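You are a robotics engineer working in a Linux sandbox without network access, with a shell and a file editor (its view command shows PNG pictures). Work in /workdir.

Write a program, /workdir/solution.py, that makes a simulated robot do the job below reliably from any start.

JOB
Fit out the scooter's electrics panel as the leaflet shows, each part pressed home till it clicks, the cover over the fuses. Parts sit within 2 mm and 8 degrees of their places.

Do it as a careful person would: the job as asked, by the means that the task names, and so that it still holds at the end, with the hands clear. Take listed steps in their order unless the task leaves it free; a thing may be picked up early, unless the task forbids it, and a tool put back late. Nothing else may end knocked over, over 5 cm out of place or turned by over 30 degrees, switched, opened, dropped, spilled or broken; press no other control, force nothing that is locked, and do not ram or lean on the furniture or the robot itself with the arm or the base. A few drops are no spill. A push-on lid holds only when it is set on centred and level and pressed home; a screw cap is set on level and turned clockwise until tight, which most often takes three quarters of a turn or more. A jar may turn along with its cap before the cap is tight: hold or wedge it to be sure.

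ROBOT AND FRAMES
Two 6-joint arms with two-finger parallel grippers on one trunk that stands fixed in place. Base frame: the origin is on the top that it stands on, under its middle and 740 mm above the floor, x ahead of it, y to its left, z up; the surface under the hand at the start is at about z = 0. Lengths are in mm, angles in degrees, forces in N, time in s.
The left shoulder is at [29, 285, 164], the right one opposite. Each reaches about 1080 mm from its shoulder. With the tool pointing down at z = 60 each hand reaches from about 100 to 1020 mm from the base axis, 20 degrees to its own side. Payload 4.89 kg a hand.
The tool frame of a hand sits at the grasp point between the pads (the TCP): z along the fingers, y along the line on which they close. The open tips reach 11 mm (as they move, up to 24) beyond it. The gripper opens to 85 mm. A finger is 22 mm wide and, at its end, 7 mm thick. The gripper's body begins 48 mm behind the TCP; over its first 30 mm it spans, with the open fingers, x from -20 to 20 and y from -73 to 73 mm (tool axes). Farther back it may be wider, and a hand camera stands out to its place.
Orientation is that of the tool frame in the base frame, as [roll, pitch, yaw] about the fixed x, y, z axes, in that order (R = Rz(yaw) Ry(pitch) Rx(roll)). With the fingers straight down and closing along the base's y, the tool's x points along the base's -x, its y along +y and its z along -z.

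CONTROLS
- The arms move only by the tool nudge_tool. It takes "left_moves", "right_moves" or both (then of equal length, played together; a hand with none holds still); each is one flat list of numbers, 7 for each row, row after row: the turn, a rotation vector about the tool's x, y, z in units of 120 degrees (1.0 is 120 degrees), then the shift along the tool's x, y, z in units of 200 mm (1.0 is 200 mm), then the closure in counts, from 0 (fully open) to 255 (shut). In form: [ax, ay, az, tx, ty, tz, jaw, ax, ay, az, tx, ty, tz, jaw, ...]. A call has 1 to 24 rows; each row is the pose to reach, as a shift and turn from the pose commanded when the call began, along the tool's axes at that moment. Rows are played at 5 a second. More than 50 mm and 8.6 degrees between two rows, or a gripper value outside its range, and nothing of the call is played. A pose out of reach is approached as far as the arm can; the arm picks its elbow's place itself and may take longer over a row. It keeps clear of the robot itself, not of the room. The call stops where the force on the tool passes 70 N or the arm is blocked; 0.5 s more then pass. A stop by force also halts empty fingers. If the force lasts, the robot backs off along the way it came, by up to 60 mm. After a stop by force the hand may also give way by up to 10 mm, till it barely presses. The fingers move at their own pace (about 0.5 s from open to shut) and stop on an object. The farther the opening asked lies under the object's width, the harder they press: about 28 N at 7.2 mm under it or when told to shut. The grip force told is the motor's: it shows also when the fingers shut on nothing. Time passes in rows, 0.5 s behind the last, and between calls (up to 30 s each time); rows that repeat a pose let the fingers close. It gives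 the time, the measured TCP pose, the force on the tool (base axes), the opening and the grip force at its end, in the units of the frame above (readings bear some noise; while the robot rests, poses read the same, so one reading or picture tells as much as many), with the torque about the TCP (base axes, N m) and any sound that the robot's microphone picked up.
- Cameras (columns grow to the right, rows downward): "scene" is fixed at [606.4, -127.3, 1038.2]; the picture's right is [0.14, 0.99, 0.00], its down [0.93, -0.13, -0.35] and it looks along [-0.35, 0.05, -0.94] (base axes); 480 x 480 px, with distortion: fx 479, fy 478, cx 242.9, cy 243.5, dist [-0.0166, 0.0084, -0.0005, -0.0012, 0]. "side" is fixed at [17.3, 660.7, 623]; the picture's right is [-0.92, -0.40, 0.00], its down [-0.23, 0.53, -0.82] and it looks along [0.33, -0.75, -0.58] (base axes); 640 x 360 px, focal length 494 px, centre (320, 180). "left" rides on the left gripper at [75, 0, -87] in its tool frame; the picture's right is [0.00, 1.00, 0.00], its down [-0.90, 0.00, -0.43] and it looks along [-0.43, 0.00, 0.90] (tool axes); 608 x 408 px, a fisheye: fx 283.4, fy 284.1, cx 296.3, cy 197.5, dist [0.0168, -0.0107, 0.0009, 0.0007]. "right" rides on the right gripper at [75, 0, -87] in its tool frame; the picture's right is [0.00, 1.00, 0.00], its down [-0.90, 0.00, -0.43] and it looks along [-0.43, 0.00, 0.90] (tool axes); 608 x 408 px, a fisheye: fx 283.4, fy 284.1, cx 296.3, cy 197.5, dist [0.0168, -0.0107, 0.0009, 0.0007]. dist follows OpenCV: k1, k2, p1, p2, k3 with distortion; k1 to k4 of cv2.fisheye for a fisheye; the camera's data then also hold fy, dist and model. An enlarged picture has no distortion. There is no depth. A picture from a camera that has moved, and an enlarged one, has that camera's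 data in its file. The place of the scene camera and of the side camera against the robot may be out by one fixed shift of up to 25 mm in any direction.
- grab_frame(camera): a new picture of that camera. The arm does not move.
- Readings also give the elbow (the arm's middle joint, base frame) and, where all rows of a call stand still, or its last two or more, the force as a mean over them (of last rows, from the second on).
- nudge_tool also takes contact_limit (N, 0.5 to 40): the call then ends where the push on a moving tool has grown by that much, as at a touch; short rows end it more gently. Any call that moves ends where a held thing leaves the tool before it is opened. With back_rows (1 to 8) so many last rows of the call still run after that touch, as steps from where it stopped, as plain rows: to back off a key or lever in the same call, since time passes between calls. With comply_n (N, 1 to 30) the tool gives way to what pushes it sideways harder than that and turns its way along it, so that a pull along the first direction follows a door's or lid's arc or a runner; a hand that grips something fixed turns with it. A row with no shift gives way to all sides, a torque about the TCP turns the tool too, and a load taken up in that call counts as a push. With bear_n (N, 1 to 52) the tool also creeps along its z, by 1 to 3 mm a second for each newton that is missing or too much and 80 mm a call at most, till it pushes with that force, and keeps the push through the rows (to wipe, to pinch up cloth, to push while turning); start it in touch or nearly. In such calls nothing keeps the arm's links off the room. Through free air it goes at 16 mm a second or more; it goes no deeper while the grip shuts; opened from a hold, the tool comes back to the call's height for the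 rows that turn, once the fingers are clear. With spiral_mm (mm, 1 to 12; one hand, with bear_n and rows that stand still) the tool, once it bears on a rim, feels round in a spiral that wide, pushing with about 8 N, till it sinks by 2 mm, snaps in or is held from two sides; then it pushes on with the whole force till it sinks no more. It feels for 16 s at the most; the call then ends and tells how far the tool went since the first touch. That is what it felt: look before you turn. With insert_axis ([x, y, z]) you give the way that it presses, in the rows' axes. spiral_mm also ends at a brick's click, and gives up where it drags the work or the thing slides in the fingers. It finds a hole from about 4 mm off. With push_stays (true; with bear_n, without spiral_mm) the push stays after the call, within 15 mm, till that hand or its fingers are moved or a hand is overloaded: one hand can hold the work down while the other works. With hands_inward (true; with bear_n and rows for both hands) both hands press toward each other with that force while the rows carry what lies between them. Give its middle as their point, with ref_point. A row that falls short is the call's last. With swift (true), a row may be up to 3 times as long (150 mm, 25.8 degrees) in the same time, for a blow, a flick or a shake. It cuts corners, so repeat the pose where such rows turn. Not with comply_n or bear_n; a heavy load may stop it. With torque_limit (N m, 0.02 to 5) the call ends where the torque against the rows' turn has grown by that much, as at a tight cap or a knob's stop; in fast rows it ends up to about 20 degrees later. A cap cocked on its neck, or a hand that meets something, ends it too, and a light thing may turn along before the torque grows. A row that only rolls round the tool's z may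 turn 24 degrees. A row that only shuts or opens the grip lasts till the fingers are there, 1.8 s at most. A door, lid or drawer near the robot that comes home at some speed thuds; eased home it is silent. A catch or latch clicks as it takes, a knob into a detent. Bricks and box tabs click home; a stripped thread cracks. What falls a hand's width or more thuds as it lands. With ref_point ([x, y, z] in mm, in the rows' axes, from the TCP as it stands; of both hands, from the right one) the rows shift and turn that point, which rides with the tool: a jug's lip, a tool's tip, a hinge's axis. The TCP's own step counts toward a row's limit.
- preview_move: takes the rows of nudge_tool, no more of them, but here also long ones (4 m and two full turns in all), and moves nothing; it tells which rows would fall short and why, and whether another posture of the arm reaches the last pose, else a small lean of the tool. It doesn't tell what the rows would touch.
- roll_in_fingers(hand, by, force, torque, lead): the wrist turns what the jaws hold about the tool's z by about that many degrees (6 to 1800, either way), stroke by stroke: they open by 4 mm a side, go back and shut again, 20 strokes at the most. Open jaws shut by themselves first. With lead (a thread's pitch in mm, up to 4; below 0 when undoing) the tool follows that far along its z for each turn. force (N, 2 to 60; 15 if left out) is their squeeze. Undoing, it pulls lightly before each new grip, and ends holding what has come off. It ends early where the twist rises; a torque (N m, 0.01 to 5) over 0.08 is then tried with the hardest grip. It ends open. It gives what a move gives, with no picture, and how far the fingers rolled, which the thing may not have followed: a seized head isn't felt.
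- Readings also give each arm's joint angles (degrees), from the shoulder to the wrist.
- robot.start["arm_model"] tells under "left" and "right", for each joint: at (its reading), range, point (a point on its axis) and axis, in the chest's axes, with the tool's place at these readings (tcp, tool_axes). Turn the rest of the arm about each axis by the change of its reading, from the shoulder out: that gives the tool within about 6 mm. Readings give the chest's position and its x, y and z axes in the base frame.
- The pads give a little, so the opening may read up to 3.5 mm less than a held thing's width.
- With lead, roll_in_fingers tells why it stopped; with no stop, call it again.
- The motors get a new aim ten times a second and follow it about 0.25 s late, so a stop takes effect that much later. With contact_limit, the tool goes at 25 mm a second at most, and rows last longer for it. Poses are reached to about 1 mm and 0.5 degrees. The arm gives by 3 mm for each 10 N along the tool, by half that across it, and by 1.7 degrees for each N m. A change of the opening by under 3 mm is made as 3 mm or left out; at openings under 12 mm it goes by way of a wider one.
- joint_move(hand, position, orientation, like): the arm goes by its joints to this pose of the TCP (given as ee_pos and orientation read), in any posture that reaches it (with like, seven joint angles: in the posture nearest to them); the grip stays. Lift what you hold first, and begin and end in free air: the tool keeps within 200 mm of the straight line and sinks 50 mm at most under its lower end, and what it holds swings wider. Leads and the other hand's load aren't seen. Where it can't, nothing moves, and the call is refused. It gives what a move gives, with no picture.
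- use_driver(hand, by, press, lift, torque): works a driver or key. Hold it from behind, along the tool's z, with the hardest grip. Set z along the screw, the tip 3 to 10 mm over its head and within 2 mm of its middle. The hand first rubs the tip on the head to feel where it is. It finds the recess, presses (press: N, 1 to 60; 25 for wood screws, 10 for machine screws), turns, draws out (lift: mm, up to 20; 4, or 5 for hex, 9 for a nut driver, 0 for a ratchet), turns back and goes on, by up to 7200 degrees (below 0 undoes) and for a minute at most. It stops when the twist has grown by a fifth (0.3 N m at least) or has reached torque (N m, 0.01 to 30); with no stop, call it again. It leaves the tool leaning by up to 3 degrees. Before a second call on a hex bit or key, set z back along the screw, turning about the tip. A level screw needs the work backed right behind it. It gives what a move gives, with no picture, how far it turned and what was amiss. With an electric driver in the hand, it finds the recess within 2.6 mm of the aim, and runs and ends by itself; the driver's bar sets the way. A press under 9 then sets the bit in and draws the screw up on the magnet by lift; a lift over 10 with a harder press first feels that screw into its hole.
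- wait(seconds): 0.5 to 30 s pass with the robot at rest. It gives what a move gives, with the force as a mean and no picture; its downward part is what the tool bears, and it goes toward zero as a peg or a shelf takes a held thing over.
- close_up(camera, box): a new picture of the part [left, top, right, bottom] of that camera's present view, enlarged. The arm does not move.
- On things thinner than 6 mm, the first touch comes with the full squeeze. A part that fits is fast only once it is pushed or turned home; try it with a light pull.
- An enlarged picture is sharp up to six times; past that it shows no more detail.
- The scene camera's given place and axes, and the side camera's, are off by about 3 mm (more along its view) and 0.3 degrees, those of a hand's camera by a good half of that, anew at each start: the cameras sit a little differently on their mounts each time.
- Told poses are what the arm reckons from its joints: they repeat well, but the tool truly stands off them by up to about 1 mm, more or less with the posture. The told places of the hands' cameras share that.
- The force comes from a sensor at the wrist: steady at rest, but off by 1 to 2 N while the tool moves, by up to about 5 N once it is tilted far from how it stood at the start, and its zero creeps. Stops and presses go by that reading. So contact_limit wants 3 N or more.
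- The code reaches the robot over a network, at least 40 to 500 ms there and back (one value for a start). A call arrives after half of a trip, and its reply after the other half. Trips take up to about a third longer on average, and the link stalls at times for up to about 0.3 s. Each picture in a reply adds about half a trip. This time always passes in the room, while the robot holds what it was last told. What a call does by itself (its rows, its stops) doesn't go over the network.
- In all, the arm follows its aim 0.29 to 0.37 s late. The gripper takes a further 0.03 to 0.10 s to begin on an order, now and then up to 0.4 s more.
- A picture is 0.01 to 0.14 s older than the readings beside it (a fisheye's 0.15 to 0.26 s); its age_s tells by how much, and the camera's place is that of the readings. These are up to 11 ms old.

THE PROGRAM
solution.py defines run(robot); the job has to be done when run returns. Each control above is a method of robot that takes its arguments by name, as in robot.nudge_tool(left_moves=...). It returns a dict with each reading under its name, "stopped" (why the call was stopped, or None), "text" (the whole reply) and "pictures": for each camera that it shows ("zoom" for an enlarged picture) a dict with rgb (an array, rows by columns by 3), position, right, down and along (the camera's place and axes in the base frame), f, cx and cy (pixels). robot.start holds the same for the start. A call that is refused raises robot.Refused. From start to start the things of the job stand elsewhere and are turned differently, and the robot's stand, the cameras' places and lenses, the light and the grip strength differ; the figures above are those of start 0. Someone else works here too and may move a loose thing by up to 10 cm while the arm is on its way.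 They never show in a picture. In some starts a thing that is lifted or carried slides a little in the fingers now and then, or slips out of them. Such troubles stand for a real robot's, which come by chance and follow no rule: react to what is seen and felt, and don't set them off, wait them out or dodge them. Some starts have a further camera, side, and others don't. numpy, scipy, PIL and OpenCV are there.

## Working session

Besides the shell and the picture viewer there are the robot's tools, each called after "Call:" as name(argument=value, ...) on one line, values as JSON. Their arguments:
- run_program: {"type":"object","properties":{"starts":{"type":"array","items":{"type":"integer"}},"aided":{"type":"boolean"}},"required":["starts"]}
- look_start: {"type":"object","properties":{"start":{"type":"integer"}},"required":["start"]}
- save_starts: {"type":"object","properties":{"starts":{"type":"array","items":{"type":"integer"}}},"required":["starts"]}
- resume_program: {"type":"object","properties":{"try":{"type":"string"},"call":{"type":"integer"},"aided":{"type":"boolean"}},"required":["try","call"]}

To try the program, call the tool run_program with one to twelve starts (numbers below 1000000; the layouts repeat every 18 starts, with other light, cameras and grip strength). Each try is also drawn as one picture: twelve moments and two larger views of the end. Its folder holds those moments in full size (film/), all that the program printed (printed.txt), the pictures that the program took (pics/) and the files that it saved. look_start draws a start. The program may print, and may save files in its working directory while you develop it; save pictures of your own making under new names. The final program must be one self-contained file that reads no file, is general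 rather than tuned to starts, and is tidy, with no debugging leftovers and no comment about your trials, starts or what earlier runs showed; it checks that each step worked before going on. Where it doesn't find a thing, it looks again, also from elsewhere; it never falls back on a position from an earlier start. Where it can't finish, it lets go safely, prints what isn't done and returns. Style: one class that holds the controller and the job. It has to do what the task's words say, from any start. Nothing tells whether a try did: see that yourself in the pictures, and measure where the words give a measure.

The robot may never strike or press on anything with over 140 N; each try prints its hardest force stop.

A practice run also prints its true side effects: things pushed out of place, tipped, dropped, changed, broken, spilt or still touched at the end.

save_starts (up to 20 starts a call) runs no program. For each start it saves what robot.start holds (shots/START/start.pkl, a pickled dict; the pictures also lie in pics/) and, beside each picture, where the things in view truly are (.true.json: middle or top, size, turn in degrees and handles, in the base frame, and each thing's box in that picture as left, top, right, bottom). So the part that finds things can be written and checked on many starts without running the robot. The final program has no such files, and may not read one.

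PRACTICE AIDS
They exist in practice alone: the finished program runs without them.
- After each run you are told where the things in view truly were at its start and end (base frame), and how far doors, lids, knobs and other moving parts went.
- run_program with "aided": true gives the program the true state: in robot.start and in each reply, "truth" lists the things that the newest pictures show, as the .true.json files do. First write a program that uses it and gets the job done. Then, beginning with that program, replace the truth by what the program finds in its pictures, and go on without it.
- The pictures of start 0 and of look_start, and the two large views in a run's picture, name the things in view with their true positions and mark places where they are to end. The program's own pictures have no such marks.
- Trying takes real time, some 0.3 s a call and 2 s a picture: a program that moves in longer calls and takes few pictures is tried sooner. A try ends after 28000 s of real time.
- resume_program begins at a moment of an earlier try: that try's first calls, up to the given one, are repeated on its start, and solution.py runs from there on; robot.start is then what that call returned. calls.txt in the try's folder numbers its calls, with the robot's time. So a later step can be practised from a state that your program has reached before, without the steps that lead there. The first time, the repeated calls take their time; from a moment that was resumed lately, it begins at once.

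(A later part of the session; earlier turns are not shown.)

```bash
cd /workdir && cat src/f_job.py
```

```text
class Setback(Exception):
    """A step has not worked."""


class Lost(Setback):
    """A part is nowhere to be seen."""


class PanelJob:
    """The controller and the job."""

    def __init__(self, robot):
        self.robot, self.now = robot, dict(robot.start)
        self.arms = {hand: arm_of(robot.start, hand) for hand in SIDE}
        self.lenses = {hand: view_of(robot.start["pictures"][hand]) for hand in SIDE}
        self.jaws = dict.fromkeys(SIDE, OPEN)
        self.mounts = {hand: np.zeros(3) for hand in SIDE}
        self.table_tones, self.eyes, self.leads, self.shunned, self.regripped, self.missed = {}, [], {}, [], [], []
        self.panel = self.block = self.edges = self.hold = None
        self.tall_things = [(shift(500, 0, 130), np.array([380.0, 900, 130]), 0.0)]
        self.loose, self.fitted = {}, {}

    # ------------------------------------------------------------ moving

    def call(self, control, **arguments):
        try:
            reply = getattr(self.robot, control)(**arguments)
        except self.robot.Refused as refusal:
            raise Setback(f"{control} was refused: {refusal}") from None
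        self.now.update(reply)
        return reply

    def tool(self, hand):
        rotation = Rotation.from_euler("xyz", self.now[hand + "_orientation"], degrees=True)
        return pose_of(rotation.as_matrix(), self.now[hand + "_ee_pos"])

    def joints(self, hand):
        return np.delete(np.array(self.now[hand + "_joint angles"], float), 2)

    def opening(self, hand):
        return float(np.clip(self.now[hand + "_opening"], 0, OPEN))

    def upward_force(self, hand):
        return self.now[hand + "_wrist_force"][2]

    def play(self, hand, poses, **options):
        """One call's rows. A part that has left the fingers meanwhile is given up as lost."""
        back, counts = inverse(self.tool(hand)), np.clip((85.7 - self.jaws[hand]) / 0.3387, 0, 255)
        rows = [(*rotation_vector(back @ pose) / 120, *(back @ pose)[:3, 3] / 200, counts) for pose in poses]
        reply = self.call("nudge_tool", **{hand + "_moves": np.ravel(rows).tolist()}, **options)
        if self.hold and self.hold.hand == hand and self.opening(hand) < 3:
            self.leads[self.hold.name], self.hold = self.tool(hand)[:3, 3] * [1, 1, 0], None
            raise Setback("it has left the fingers")
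        return reply

    def follow(self, hand, poses, **options):
        poses = [*poses, poses[-1]]
        while poses:
            here = self.tool(hand)
            rows = list(itertools.takewhile(lambda pose: apart(here, pose)[1] < 150, poses[:24]))
            stopped, poses = self.play(hand, rows, **options)["stopped"], poses[len(rows):]
            if np.greater(apart(self.tool(hand), rows[-1]), (2.5 if stopped else 12, 6)).any():
                self.play(hand, [self.tool(hand)] * 3)
                self.shunned.append((hand, rows[-1]))
                raise Setback(f"the {hand} arm did not get through")

    def glide(self, hand, goal, **options):
        """Moves the tool in a straight line."""
        here = self.tool(hand)
        count = int(np.max(np.divide(apart(here, goal), ROW))) + 1
        self.follow(hand, [between(here, goal, (k + 1) / count) for k in range(count)], **options)

    def settle(self, hand, goal, **options):
        """Moves the tool in a straight line and takes out what error remains."""
        self.glide(hand, goal, **options)
        for _ in range(2):
            if not self.now["stopped"] and np.greater(apart(self.tool(hand), goal), (0.35, 0.3)).any():
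                self.glide(hand, goal, **options)

    def rise(self, hand, height):
        self.glide(hand, shift(z=height) @ self.tool(hand))

    def set_jaws(self, hand, opening):
        self.jaws[hand] = opening
        self.play(hand, [self.tool(hand)] * 3)

    def travel(self, hand, goal):
        """Takes a hand to a pose on a clear way, with the other hand parked."""
        other = OTHER[hand]
        if apart(self.tool(other), PARK[other])[0] > 20:
            self.follow(other, self.route(other, PARK[other]))
        if np.greater(apart(self.tool(hand), goal), (2, 1)).any():
            self.follow(hand, self.route(hand, goal))

    # ------------------------------------------------------------ keeping clear

    def whereabouts(self):
        return {**{name: found.pose for name, found in self.loose.items()},
                **{name: self.panel @ seat for name, seat in self.fitted.items()}}

    def flat_things(self, without=None, margin=1.5, sockets=SOCKETS):
        """Obstacles for the panel, the fuse block and the parts."""
        if self.panel is None:
            return []
        things = widened(placed(self.panel, PANEL_BULK), margin) + widened(placed(self.panel, sockets), min(margin, 0))
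        if self.block is not None:
            things += widened(placed(self.block, BLOCK), margin)
        for name, pose in self.whereabouts().items():
            if name != without:
                hull = placed(pose, hull_of(PARTS[name]))
                things += widened(hull, margin) if name in self.fitted else grown(hull, max(margin, 0))
        return things

    def room(self, without=None, travelling=False):
        """For each hand, what it has to keep clear of; the table comes first."""
        things = TABLE + self.flat_things(without) + grown(self.tall_things, 8) + grown(POST, 4)
        if travelling:
            things += grown(TABLE, 28)
        if self.edges:
            ahead, left, right = np.add(self.edges, 500)
            things += [(pose, np.full(3, 500.0), 0.0)
                       for pose in (shift(ahead, 0, 400), shift(400, left, 400), shift(400, -right, 400))]
        room = {}
        for hand, arm in self.arms.items():
            joints = self.joints(hand) if travelling else arm_joints(arm, PARK[hand])
            room[OTHER[hand]] = stacked(things + grown(trunk_obstacles(arm, joints) + limb_obstacles(arm, joints), 20))
        return room

    def gaps(self, hand, joints, tool, fingers, room):
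        """The gaps to each obstacle from the fingers, and from the hand and the arm."""
        arm, hand_body = self.arms[hand], hand_balls(tool, 2 * fingers[-3].centre[1])
        own = stacked(grown(trunk_obstacles(arm, joints), 25))
        wide = [ball_gaps(np.vstack([hand_body, arm_balls(arm, joints)]), room[hand]).min(axis=1),
                ball_gaps(hand_body, own).min(axis=1), box_gaps(tool, fingers, own)]
        return box_gaps(tool, fingers, room[hand]), np.concatenate(wide)

    def crowding(self, hand, tool, fingers, room):
        """The cost of a tool pose; endless where it is out of reach or meets something."""
        joints = arm_joints(self.arms[hand], tool, spare=7.0)
        if joints is None:
            return np.inf
        fine, wide = self.gaps(hand, joints, tool, fingers, room)
        if min(fine.min(), wide.min()) < 0:
            return np.inf
        return (np.maximum(1 - fine[1:] / 4, 0) ** 2).sum() + 1.5 * max(1 - wide.min() / 15, 0) ** 2

    def route(self, hand, goal):
        """The tool poses on a short way to a goal that keeps the hand and what it holds clear.

        A part is carried over the bare table as far as may be, where it is best to pick up again.
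        """
        arm, start, fingers = self.arms[hand], self.tool(hand), finger_solids(max(self.opening(hand), self.jaws[hand]))
        hold = self.hold if self.hold and self.hold.hand == hand else None
        room, first, last = self.room(travelling=True), self.joints(hand), arm_joints(arm, goal, spare=1.0)
        bypass = [shift(*apply(self.panel, place) - (tool @ hold.pose)[:3, 3]) @ tool
                  for place in BYPASS for tool in (start, between(start, goal, 0.5), goal)] if hold else []

        def margins(joints, tool):
            carried = [box_gaps(tool @ hold.pose, hull_of(PARTS[hold.name]), room[hand])] if hold else []
            return np.concatenate([*self.gaps(hand, joints, tool, fingers, room), *carried])

        for strays, spare in ((0, 14), (120, 14), (121, 6), (250, 2)) * (last is not None):
            least = np.minimum(np.minimum(margins(first, start), margins(last, goal)) - 1.5, spare)
            stops = np.array([first, last] + [joints for joints in stopovers(arm, first, last, bypass, strays)
                                              if (margins(joints, arm_frames(arm, joints)[3]) >= least).all()])

            def passable(a, b):
                steps = joint_path(arm, stops[a], stops[b])
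                return all((margins(*step) >= least).all() for step in steps[::-3] + steps)

            weights = 1.0
            if hold:
                places = np.array([(arm_frames(arm, joints)[3] @ hold.pose)[:3, 3] for joints in stops])
                weights += 4 * share_over(places, placed(self.panel, PANEL_BULK) + placed(self.block, BLOCK[:1]), 25)
            way = shortest_way(stops, weights, passable)
            if way is not None:
                legs = [joint_path(arm, a, b) for a, b in itertools.pairwise(way)]
                return [tool for leg in legs for _, tool in leg + leg[-1:]][:-2] + [goal]
        self.shunned.append((hand, goal))
        raise Setback("there is no clear way")

    # ------------------------------------------------------------ planning grips

    def dislike(self, hand, tool):
        """The cost that a pose has from the failures at it or above it."""
        return SHUNNED_COST * sum(side == hand and np.linalg.norm(pose[:2, 3] - tool[:2, 3]) < 25
                                  and apart(pose, tool)[1] < 12 for side, pose in self.shunned)

    def access(self, hand, tool, width, room):
        """The cost of bringing the fingers straight down to a pose and away, and how much wider they may open."""
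        if not from_above(tool, width):
            return np.inf, 0
        best = np.inf, 0
        for slack, extra in ((13, 0.0), (7, 0.6), (4.5, 1.5)):
            cost = extra + 0.7 * (np.degrees(np.arccos(min(1.0, -tool[2, 2]))) / 60) ** 2
            for height, weight in ((0, 1.0), (20, 0.3), (HOVER + 5, 0.3)):
                if cost < best[0]:
                    cost += weight * self.crowding(hand, shift(z=height) @ tool, finger_sweep(width, slack), room)
            best = min(best, (cost, slack))
        return best[0] + self.dislike(hand, tool), best[1]

    def pick_option(self, name, hand, grasp, pose, room):
        """What it costs to take a part that lies at `pose` in one way; it should be in view of the hand's camera."""
        tool = levelled(PARTS[name], pose) @ grasp.pose
        cost, slack = self.access(hand, tool, grasp.width, room)
        if cost < np.inf:
            eye, middle = apply(shift(z=HOVER) @ tool, CAMERA), middle_of(PARTS[name], pose)
            sight = np.column_stack([np.linspace(middle, eye, 30), np.zeros(30)])
            cost += 3.0 * (ball_gaps(sight, room[hand]).min() < -1) + overreach(hand, middle)
        return Record(hand=hand, grasp=grasp, tool=tool, held=inverse(tool) @ pose, slack=slack, cost=cost + grasp.cost)

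    def pick_options(self, name, pose, room):
        options = [self.pick_option(name, hand, grasp, pose, room) for hand in SIDE for grasp in grasps_of(name)]
        return sorted((option for option in options if option.cost < np.inf), key=lambda option: option.cost)

    def seat_option(self, name, hand, held, width, room):
        """The best way to seat a part that has the pose `held` in the tool's frame."""
        options = [(self.access(hand, shift(z=0.6) @ self.panel @ seat @ inverse(held), width, room), seat)
                   for seat in seats_of(PARTS[name])]
        (cost, slack), seat = min(options, key=lambda option: option[0])
        # A fuse that is held by its flat faces swings aside under a slanting push.
        return Record(pose=seat, slack=slack, cost=cost + 3 * (width < 10 and abs(held[2, 2]) < 0.8))

    def free_spots(self, name, near, room):
        """Some open places on the table, not far from a point."""
        points = np.array([(x, y, 25, 0) for x in range(200, 600, 25) for y in range(-450, 451, 25)], float)
        space = np.min([ball_gaps(points, stack)[1:].min(axis=0) for stack in room.values()], axis=0)
        space -= np.linalg.norm(PARTS[name].solids[0].half[:2])
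        merit = np.minimum(space, 70) - 0.08 * np.linalg.norm(points[:, :2] - near[:2], axis=1)
        merit[space < 22], spots = -np.inf, []
        while len(spots) < 7 and merit.max() > -np.inf:
            spots.append(points[merit.argmax(), :2])
            merit[np.linalg.norm(points[:, :2] - spots[-1], axis=1) < 70] = -np.inf
        return spots

    def good_rests(self, name, near, room):
        """(cost, pose) of places on the table; the best are those from which a part can go straight to its seat."""
        seatable = [(self.seat_option(name, hand, inverse(grasp.pose), grasp.width, room).cost, hand, grasp)
                    for hand in SIDE for grasp in grasps_of(name) if grasp.pose[2, 2] < -0.45 and grasp.cost < 1.15]
        seatable.sort(key=lambda option: option[0] + option[2].cost)
        spots, rests = self.free_spots(name, near, room), []
        for stance in stances(PARTS[name]):
            usable = [(cost, hand, grasp) for cost, hand, grasp in seatable
                      if cost < np.inf and from_above(stance.pose @ grasp.pose, grasp.width)][:6]
            for spot, yaw in itertools.product(spots, range(0, 360, 30)):
                pose = shift(*spot) @ turn("z", yaw) @ stance.pose
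                cost = min([DEAD_END_COST] + [cost + self.pick_option(name, hand, grasp, pose, room).cost
                                              for cost, hand, grasp in usable])
                rests.append((cost + max(0, stance.tallness - 1) ** 1.5 + np.linalg.norm(spot - near[:2]) / 400, pose))
        return sorted(rests, key=lambda rest: rest[0])

    def rest_option(self, name, hand, held, width, rests, room):
        """The best way to lay a held part down for a new grip."""
        part, best = PARTS[name], Record(cost=np.inf)
        level = turn("z", -bearing(held[int(abs(held[1, 2]) < 0.7)]) * part.solids[0].round)
        for (outlook, rest), way in itertools.product(rests, ways_of(part)):
            if outlook < best.cost:
                cost, slack = self.access(hand, shift(z=0.5) @ rest @ way @ level @ inverse(held), width, room)
                if cost + outlook < best.cost:
                    best = Record(pose=rest @ way @ level, slack=slack, cost=cost + outlook)
        return best

    def plan_pick(self, name):
        """The best way to take a part: one that seats it at once, or else one that lays it down better."""
        pose, room = self.loose[name].pose, self.room(name)
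        options, best, least = self.pick_options(name, pose, room), None, np.inf
        for option in options:
            if option.cost < least:
                cost = option.cost + self.seat_option(name, option.hand, option.held, option.grasp.width, room).cost
                if cost < least:
                    best, least, option.direct = option, cost, True
        regrip = REGRIP_COST * (1 + self.regripped.count(name))
        if options and least > options[0].cost + regrip + 2:
            rests = self.good_rests(name, pose[:3, 3], room)
            for option in options[:30]:
                if rests and option.cost + rests[0][0] + regrip < least:
                    rest = self.rest_option(name, option.hand, option.held, option.grasp.width, rests, room)
                    if option.cost + rest.cost + regrip < least:
                        best, least, option.direct = option, option.cost + rest.cost + regrip, False
        if best:
            best.total = least
        return best

    def drag_ways(self, name, room):
        """(cost, shift) of the ways along which a part may be drawn to where it has more room."""
        part, pose, things = PARTS[name], levelled(PARTS[name], self.loose[name].pose), room["left"]
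        bottom, ways = bounds(part.solids, pose)[0][2], []
        tops = things.poses[:, 2, 3] + (np.abs(things.poses[:, 2, :3]) * things.half).sum(axis=1) + things.radius
        walls, needs = tops > bottom + 2.5, np.clip(12 + 0.6 * (tops - bottom), 15, 70)

        def gaps(way):
            return np.min([box_gaps(shift(*way) @ pose, hull_of(part), stack) for stack in room.values()], axis=0)

        least = np.minimum(gaps([0, 0, 0]), 2) - 1
        for angle in range(0, 360, 15):
            fall = 0.0
            for length in (5, 10, 16, 24, 34, 46, 60, 75, 90):
                way = length * turn("z", angle)[:3, 0]
                left = gaps(way)
                if (left < least)[walls].any() or fall > 3 and length > 60:
                    break
                beyond = middle_of(part, pose) + way * (1 + 6 / length)
                plumb = np.array([[*beyond[:2], z, 0] for z in np.arange(bottom, -2, -1)])
                fall = max(fall, np.argmax(ball_gaps(plumb, things)[~walls].min(axis=0) < 0))
                ways.append((6 * (np.maximum(1 - left / needs, 0)[walls] ** 2).sum() + length / 60 + fall / 7, way))
        return sorted((option for option in ways if np.linalg.norm(option[1]) > 8), key=lambda option: option[0])

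    def plan_drag(self, name):
        """A hand, a pose with its shut finger tips on top of a part, and a way along which to draw it into the open."""
        pose, room, fingers, plans = self.loose[name].pose, self.room(name), finger_sweep(0, 0), []

        def cost_at(hand, tool, way=(0, 0, 0)):
            return self.crowding(hand, shift(*way) @ tool, fingers, room)

        touches = ((cost + cost_at(hand, tool) + self.dislike(hand, tool), hand, tool)
                   for cost, tool in fingertip_poses(PARTS[name], pose) for hand in SIDE)
        touches = (touch for touch in touches if touch[0] < np.inf and cost_at(*touch[1:], (0, 0, HOVER)) < np.inf)
        touches = sorted(itertools.islice(touches, 150), key=lambda touch: touch[0])
        for merit, way in self.drag_ways(name, room)[:40]:
            steps = [share * way for share in (1, 0.5, 0.25, 0.75)] + [way + [0, 0, HOVER]]
            touch = next((touch for touch in touches if all(cost_at(*touch[1:], step) < np.inf for step in steps)), None)
            if touch and len(plans) < 8:
                outlook = min([DEAD_END_COST] + [pick.cost for pick in self.pick_options(name, shift(*way) @ pose, room)])
                plans.append((merit + touch[0] + outlook / 2, *touch[1:], way))
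        return min(plans, key=lambda plan: plan[0])[1:] if plans else None
```

```bash
cd /workdir && cat src/g_look.py
```

```text
    # ------------------------------------------------------------ looking

    def view(self, hand, picture):
        view, tool = view_of(picture), self.tool(hand)
        view.pose[:3, 3] -= tool[:3, :3] @ self.mounts[hand]
        view.blinds = hand_blinds(tool, self.opening(hand))
        return view

    def look(self, hand):
        return self.view(hand, self.call("grab_frame", camera=hand)["pictures"][hand])

    def zoom(self, hand, point, radius):
        lens = self.lenses[hand]
        lens.pose = self.tool(hand) @ MOUNT
        size, half = np.array(lens.rgb.shape[1::-1]), min(max(51.0, radius * scale_at(lens, point)), 200.0)
        middle = np.clip(project(lens, point), half, size - half)
        frame = [*map(float, middle - half), *map(float, middle + half)]
        return self.view(hand, self.call("close_up", camera=hand, box=frame)["pictures"]["zoom"])

    def calibrate(self, hand):
        """Finds from the open pads how far the hand's camera sits off its told place."""
        tool, pads = self.tool(hand), [pad_lines(self.opening(hand))]
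        view = self.zoom(hand, tool[:3, 3], 62)
        view.blinds, starts = [], itertools.product((-2.5, 0, 2.5), (-1, 1), (-2.5, 0, 2.5))
        best = max((fit([view], pads, tool @ shift(*start), [3, 3, 3, 0, 0, 0], tool, reach=2) for start in starts),
                   key=lambda found: found.score)
        if best.score > 0.6:
            self.mounts[hand] += (inverse(tool) @ best.pose)[:3, 3]

    def bulk(self, hand):
        """What stands between a hand's camera and the table, besides its own fingers."""
        things = POST + limb_obstacles(self.arms[OTHER[hand]], self.joints(OTHER[hand]))
        return things + [piece for side, arm in self.arms.items() for piece in trunk_obstacles(arm, self.joints(side))]

    def table_chart(self, hand, view, **extent):
        """A chart of what a view shows of the table, as far as its bounds are known."""
        chart = chart_of(view, grown(self.bulk(hand), 2), **extent)
        chart.seen &= chart.steep
        chart.table = self.table_tones[hand] if hand in self.table_tones else table_tone(chart)
        if self.edges:
            x, y, (ahead, left, right) = chart.points[..., 0], chart.points[..., 1], np.subtract(self.edges, 10)
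            chart.seen &= (x > 20) & (x < ahead) & (y < left) & (-y < right) & ~shadow(chart, self.tall_things, 6)
        return chart

    def survey(self):
        """Finds the panel, the leaflet, the fuse block and the table's edges, and then the parts."""
        for hand in SIDE:
            self.rise(hand, max(350 - self.tool(hand)[2, 3], 0))
        views, charts = [], []
        for aside in (0, -70, 70):
            for hand, station in STATIONS:
                self.travel(hand, shift(aside) @ station)
                if not self.mounts[hand].any():
                    self.calibrate(hand)
                views.append(self.look(hand))
                charts.append(self.table_chart(hand, views[-1]))
                self.table_tones[hand] = charts[-1].table
            guesses = faces(charts, "grey", shift(z=PANEL_TOP), 2 * PANEL[0].half[:2],
                            pose_grid(range(200, 560, 15), range(-300, 301, 15), range(-90, 90, 12)))
            panel = fixture(views, PANEL, itertools.islice(guesses, 2), (0, 180))
            if panel.score > 0.4:
                break
        else:
            raise Setback("the panel is not to be seen")
        self.panel = panel.pose
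        for chart in charts:
            chart.seen &= ~shadow(chart, placed(self.panel, PANEL_BULK), 2)
        leaflet = next(faces(charts, "white", SHEET_LEAN @ shift(z=100) @ turn("y", 90), (200, 420),
                             pose_grid(range(380, 760, 12), range(-360, 361, 15), range(-30, 31, 10))))
        sheet = fixture(views, [SHEET], [leaflet @ SHEET_LEAN])
        self.tall_things = leaflet_obstacles(sheet.pose @ inverse(SHEET_LEAN) if sheet.score > 0.4 else leaflet)
        for chart in charts:
            chart.seen &= ~shadow(chart, self.tall_things, 6)
        self.edges = table_edges(charts)
        guesses = faces(charts, "brown", shift(z=5), 2 * BLOCK[0].half[:2],
                        pose_grid(range(140, 600, 12), range(-500, 501, 20), range(-90, 90, 15)))
        blocks = [fixture(views, BLOCK, [guess]) for guess in itertools.islice(guesses, 4)]
        self.block = blocks[np.argmax([block.score - 0.03 * rank for rank, block in enumerate(blocks)])].pose
        for hand, station in reversed(STATIONS):
            if len(self.loose) < len(PARTS):
                self.travel(hand, station)
                self.scan(hand, self.look(hand))

    def examine(self, hand, point, radius, without):
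        """An enlarged view of a place and its chart; the known things, but for one part, are marked in both."""
        view = self.zoom(hand, point, radius)
        chart = chart_of(view, self.tall_things, footprint(view.pose[:3, 3], point), (radius + 50,) * 2, 1.0)
        others = [thing for thing in self.flat_things(without) + self.bulk(hand)
                  if np.linalg.norm(thing[0][:2, 3] - point[:2]) < radius + 100 + np.linalg.norm(thing[1]) + thing[2]]
        chart.table = view.table = self.table_tones[hand]
        chart.known = shadow(chart, others, 2)
        view.blinds += grown(others, -3) + self.tall_things
        return view, chart

    def scan(self, hand, view):
        """Looks for parts on the table where none is known to lie, and forgets those that have gone."""
        chart = self.table_chart(hand, view)
        self.eyes.append(chart.eye)
        for name, found in list(self.loose.items()):
            place = shadow(chart, placed(found.pose, PARTS[name].solids[:1]))
            if place.any() and colour_mask(chart, "table")[place].mean() > 0.9:
                self.leads[name] = self.loose.pop(name).pose[:3, 3]
        for name, part in PARTS.items():
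            names = [other for other in family_of(name) if other not in self.fitted]
            if names[:1] == [name]:
                colour = part.solids[0].colour
                mask, sizes = colour_mask(chart, colour), (6, 90) if colour in HUES else (10, 200)
                for _ in range(2 * len(names) + 1):
                    for point, radius in blobs(chart, mask & ~shadow(chart, self.flat_things(), 3), *sizes)[:1]:
                        if not self.identify(hand, names, point, radius):
                            mask &= np.linalg.norm(chart.points - point, axis=2) > radius + 2

    def identify(self, hand, names, point, radius):
        """Notes the part, out of some, that lies at a patch of the table. Tells whether there is one."""
        view, chart = self.examine(hand, point, min(radius, 75) + 22, None)
        sightings = {name: recognise(view, chart, PARTS[name], point,
                                     np.clip(radius + 6 - np.sort(PARTS[name].solids[0].half)[1], 9, 36)) for name in names}
        name = max(sightings, key=lambda name: sightings[name].score)
        found = sightings[name]
        if found.score < 0.5 or found.share < 0.6:
            if found.score > 0.3 and name not in self.loose:
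                self.leads.setdefault(name, point)
            return False
        if name in self.loose and self.loose[name].score > found.score:
            return False
        found.pose = by_lettering(view, PARTS[name], found.pose)
        found.sure = found.score > 0.8 and PARTS[name].kind == "fuse"
        self.loose[name] = found
        return True

    def decoys(self, name):
        """The label on the panel that has a part's colour."""
        return placed(self.panel, [label for label in LABELS if label.colour == PARTS[name].solids[0].colour])

    def suspects(self, hand, view, name):
        """Points where a part may lie that is not found on the bare table: on or against the other things."""
        body, eye = PARTS[name].solids[0], view.pose[:3, 3]
        chart, things = self.table_chart(hand, view, middle=eye, half=(260, 260), cell=1.0), self.flat_things()
        mask, sizes = colour_mask(chart, body.colour, VIVID) & ~shadow(chart, self.decoys(name), 2), (3, 25)
        if body.colour not in HUES:
            on_top = [thing for thing in things if thing[0][2, 3] > PANEL_TOP]
            top = chart.seen & shadow(chart, widened(placed(self.panel, [PANEL_FACE]), -4)) & ~shadow(chart, on_top, 3)
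            light = chart.tones[..., 0] - np.median(chart.tones[top, 0] if top.any() else 0)
            mask, sizes = mask & ~shadow(chart, things, 4) | top & (np.abs(light) > 0.28), (8, 130)
        for point, _ in blobs(chart, mask, *sizes):
            ray = np.linspace(footprint(eye, point, 100), point, 101)
            gaps = ball_gaps(np.pad(ray, ((0, 0), (0, 1))), stacked(TABLE + things)).min(axis=0)
            yield ray[np.argmax(gaps < body.half.min())]

    def locate(self, name, point):
        """Looks from above and from two sides for a part that lies on other things or leans on them."""
        part, views = PARTS[name], []
        sights, slants = STRAIGHT_DOWN, np.array([(turn("z", yaw) @ turn("y", 150))[:3, 2] for yaw in range(0, 360, 30)])
        for _ in range(3):
            if lookout := self.viewpoint(point, 190, sights, name):
                self.go_and_look(*lookout)
                views.append(self.examine(lookout[0], point, np.linalg.norm(part.solids[0].half) + 33, name)[0])
                slants = slants[slants[:, :2] @ unit(point - views[-1].pose[:3, 3])[:2] < 0.06]
            sights = slants
        if len(views) > 1:
            found = pinpoint(views, part, point, self.decoys(name), stacked(TABLE + self.flat_things(name, -1.5, RIMS)))
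            if found.score > 0.45:
                found.sure, self.loose[name] = True, found

    def viewpoint(self, point, distance, sights=STRAIGHT_DOWN, name=None):
        """A hand and a pose with a clear view of a point along one of `sights`, best from where none has looked yet."""
        room, options, low_things = self.room(), [], self.flat_things(name, -1.5)
        for hand, yaw, tilt in itertools.product(SIDE, range(0, 360, 30), (-35, -10, 5, 20, 35)):
            sight = apply(turn("z", yaw) @ turn("y", tilt) @ DOWN, unit([-0.15, 0, 1]))
            eye = point - distance * sight
            tool = camera_pose(eye, yaw, tilt)
            cost = self.crowding(hand, tool, finger_sweep(OPEN, 0), room) + self.dislike(hand, tool)
            if cost < np.inf and not hidden(point[None], eye, self.tall_things + POST + self.trunks(hand, tool))[0]:
                cost += (np.abs(arm_joints(self.arms[hand], tool) - self.joints(hand)).max() / 200
                         + 4 * np.linalg.norm(sights - sight, axis=1).min() + overreach(hand, point))
                cost += 3 * hidden(point + offsets_within(7, 7), eye, low_things).mean() * bool(name)
                options.append((cost + sum(np.linalg.norm(eye - old) < 30 for old in self.eyes), hand, tool))
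        return min(options, key=lambda option: option[0])[1:] if options else None

    def trunks(self, hand, tool):
        """The bases and upper arms of both sides while one hand is at a pose."""
        return [piece for side, arm in self.arms.items()
                for piece in trunk_obstacles(arm, arm_joints(arm, tool if side == hand else PARK[side]))]

    def lookouts(self, name):
        """Yields the places from which to look for a part, the likeliest first."""
        over_things = [apply(self.panel, [0, 65, 10]), apply(self.panel, [0, -65, 10]), apply(self.block, [0, 0, 10])]
        for place in [*over_things, *STATIONS, *itertools.product((180, 480), (0, -280, 280, -480, 480), [10])]:
            if name in self.leads:
                yield self.viewpoint(np.array([*self.leads.pop(name)[:2], 10.0]), 290)
            yield self.viewpoint(np.array(place, float), 310) if len(place) == 3 else place

    def go_and_look(self, hand, pose):
        self.jaws[hand] = OPEN
        self.travel(hand, pose)
        if self.opening(hand) < OPEN - 5:
            self.set_jaws(hand, OPEN)

    def find(self, name):
        tried = []
        for hand, pose in filter(None, self.lookouts(name)):
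            with contextlib.suppress(Setback):
                self.go_and_look(hand, pose)
                view = self.look(hand)
                self.scan(hand, view)
                for point in list(itertools.islice(self.suspects(hand, view, name), 3)):
                    if name not in self.loose and all(np.linalg.norm(point[:2] - old[:2]) > 15 for old in tried):
                        tried.append(point)
                        self.locate(name, point)
            if name in self.loose:
                return
        raise Lost("it is not to be seen")

    def inspect(self, name):
        """Makes sure from close by which way round a part lies: from straight above, or at a slant for the cover."""
        part, pose = PARTS[name], self.loose[name].pose
        middle, sights = middle_of(part, pose), STRAIGHT_DOWN
        if part.kind == "cover":
            sights = np.array([(turn("z", bearing(pose[:3, 1])) @ turn("x", tilt))[:3, 2] for tilt in (153, 207)])
        if lookout := self.viewpoint(middle, 200, sights, name):
            self.go_and_look(*lookout)
            self.eyes.append(apply(lookout[1], CAMERA))
            del self.loose[name]
            rivals = [other for other in family_of(name) if other not in self.fitted]
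            self.identify(lookout[0], rivals, middle, part.solids[0].half.max() + 10)
            if name not in self.loose:
                self.leads[name] = middle
                raise Setback("it is not where it was")
        self.loose[name].sure = True
        if self.missed.count(name) > 1 or self.loose[name].score < 0.55:
            self.locate(name, middle)

    def track(self, hand, name):
        """Measures, from just above it, where a part lies now."""
        part, known = PARTS[name], self.loose[name].pose
        middle, plain = middle_of(part, known), lies_plainly(part, known)
        view, chart = self.examine(hand, middle, np.linalg.norm(part.solids[0].half) + 22, name)
        poses = [about(middle, turn("z", yaw)) @ known for yaw in (0, -4, 4)]
        guesses = [known, *sweep([view], part.solids, poses, 7 if plain else 3, 0.8)]
        if plain:
            found = max((rested(view, chart, part, pose) for pose in guesses), key=lambda found: found.score + found.edges)
            there = max(found.score, found.edges) > 0.5
        else:
            found = max((fit([view], part.solids, pose, [1.5, 1.5, 0, 0, 0, 3], reach=1.5) for pose in guesses),
                        key=lambda found: found.score)
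            found.pose, there = found.pose if found.share > 0.4 else known, found.score > 0.35 or found.share < 0.4
        if not there:
            self.missed.append(name)
            self.shunned.append((hand, self.tool(hand)))
            self.leads[name] = self.loose.pop(name).pose[:3, 3]
            raise Setback("it is not where it was")
        found.pose, found.sure = by_lettering(view, part, found.pose), True
        self.loose[name] = found

    def measure_hold(self):
        """Finds how the held part sits in the fingers, where it may have slid or swung. Tells whether it could."""
        hold, tool = self.hold, self.tool(self.hold.hand)
        part, pose = PARTS[hold.name], tool @ hold.pose
        body, middle, across = part.solids[0], middle_of(part, pose), tool[:3, 1]
        view = self.zoom(hold.hand, middle, np.linalg.norm(body.half) + 16)
        aside = unit(np.cross(across, middle - view.pose[:3, 3]))
        axes = pose_of(np.array([aside, across, np.cross(aside, across)]).T)
        if part.kind == "fuse":
            # A fuse is too small to show how far off it is or how it has swung.
            starts, spread = [shift(*slide * aside) @ pose for slide in (0, -3, 3)], [2, 1, 0.25, 0.3, 0.5, 0.3]
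        else:
            starts = [shift(*apply(axes, [slide, 0, depth])) @ about(middle, spin(pitch * across)) @ pose
                      for slide in (0, -4, 4, -8, 8) for depth in (0, 3) for pitch in (0, -10, 10)]
            starts += lookalikes(part, pose) + [pose @ turn("z", roll) for roll in range(-15, 16, 5) if body.round]
            spread = [2, 1, 3, 0.3, 1.5, 0.3]
        results = [fit([view], part.solids, start, spread, axes) for start in starts]
        if body.round:
            results = [fit([view], part.solids, found.pose, [0, 0, 0, 0, 0, 5], found.pose, reach=1.5) for found in results]

        def merit(found):
            moved = np.linalg.norm(middle_of(part, found.pose) - middle)
            return found.score - min(0.1, 0.025 * max(moved - 1.5, 0)) - 0.01 * apart(found.pose, pose)[1]

        found = max(results, key=merit)
        if found.score > 0.45:
            hold.pose = inverse(tool) @ by_lettering(view, part, found.pose)
        return found.score > 0.45

    def measure_panel(self):
        """The panel's pose as the holding hand sees it, which is truest for the arm's posture of the moment."""
        part, pose = PARTS[self.hold.name], self.tool(self.hold.hand) @ self.hold.pose
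        view = self.zoom(self.hold.hand, middle_of(part, pose) - [0, 0, 15], 75)
        blinds = placed(pose, part.solids) + [thing for name, seat in self.fitted.items()
                                              for thing in placed(self.panel @ seat, hull_of(PARTS[name]))]
        found = max((fit([view], PANEL, shift(x, y) @ self.panel, [3, 3, 0.7, 0, 0, 0.6], blinds=blinds)
                     for x, y in ((0, 0), (-2, -2), (-2, 2), (2, -2), (2, 2))), key=lambda found: found.score)
        return found.pose if found.score > 0.3 else self.panel

    def seen_in_seat(self, hand, name):
        """Tells whether a part that has been let go shows in its seat."""
        part, pose = PARTS[name], self.panel @ self.fitted[name]
        view, _ = self.examine(hand, middle_of(part, pose), np.linalg.norm(part.solids[0].half) + 16, name)
        found = fit([view], hull_of(part)[:1] if part.kind == "fuse" else part.solids, pose, [2, 2, 1, 0, 0, 2])
        return found.share < 0.3 or found.score > 0.2
```

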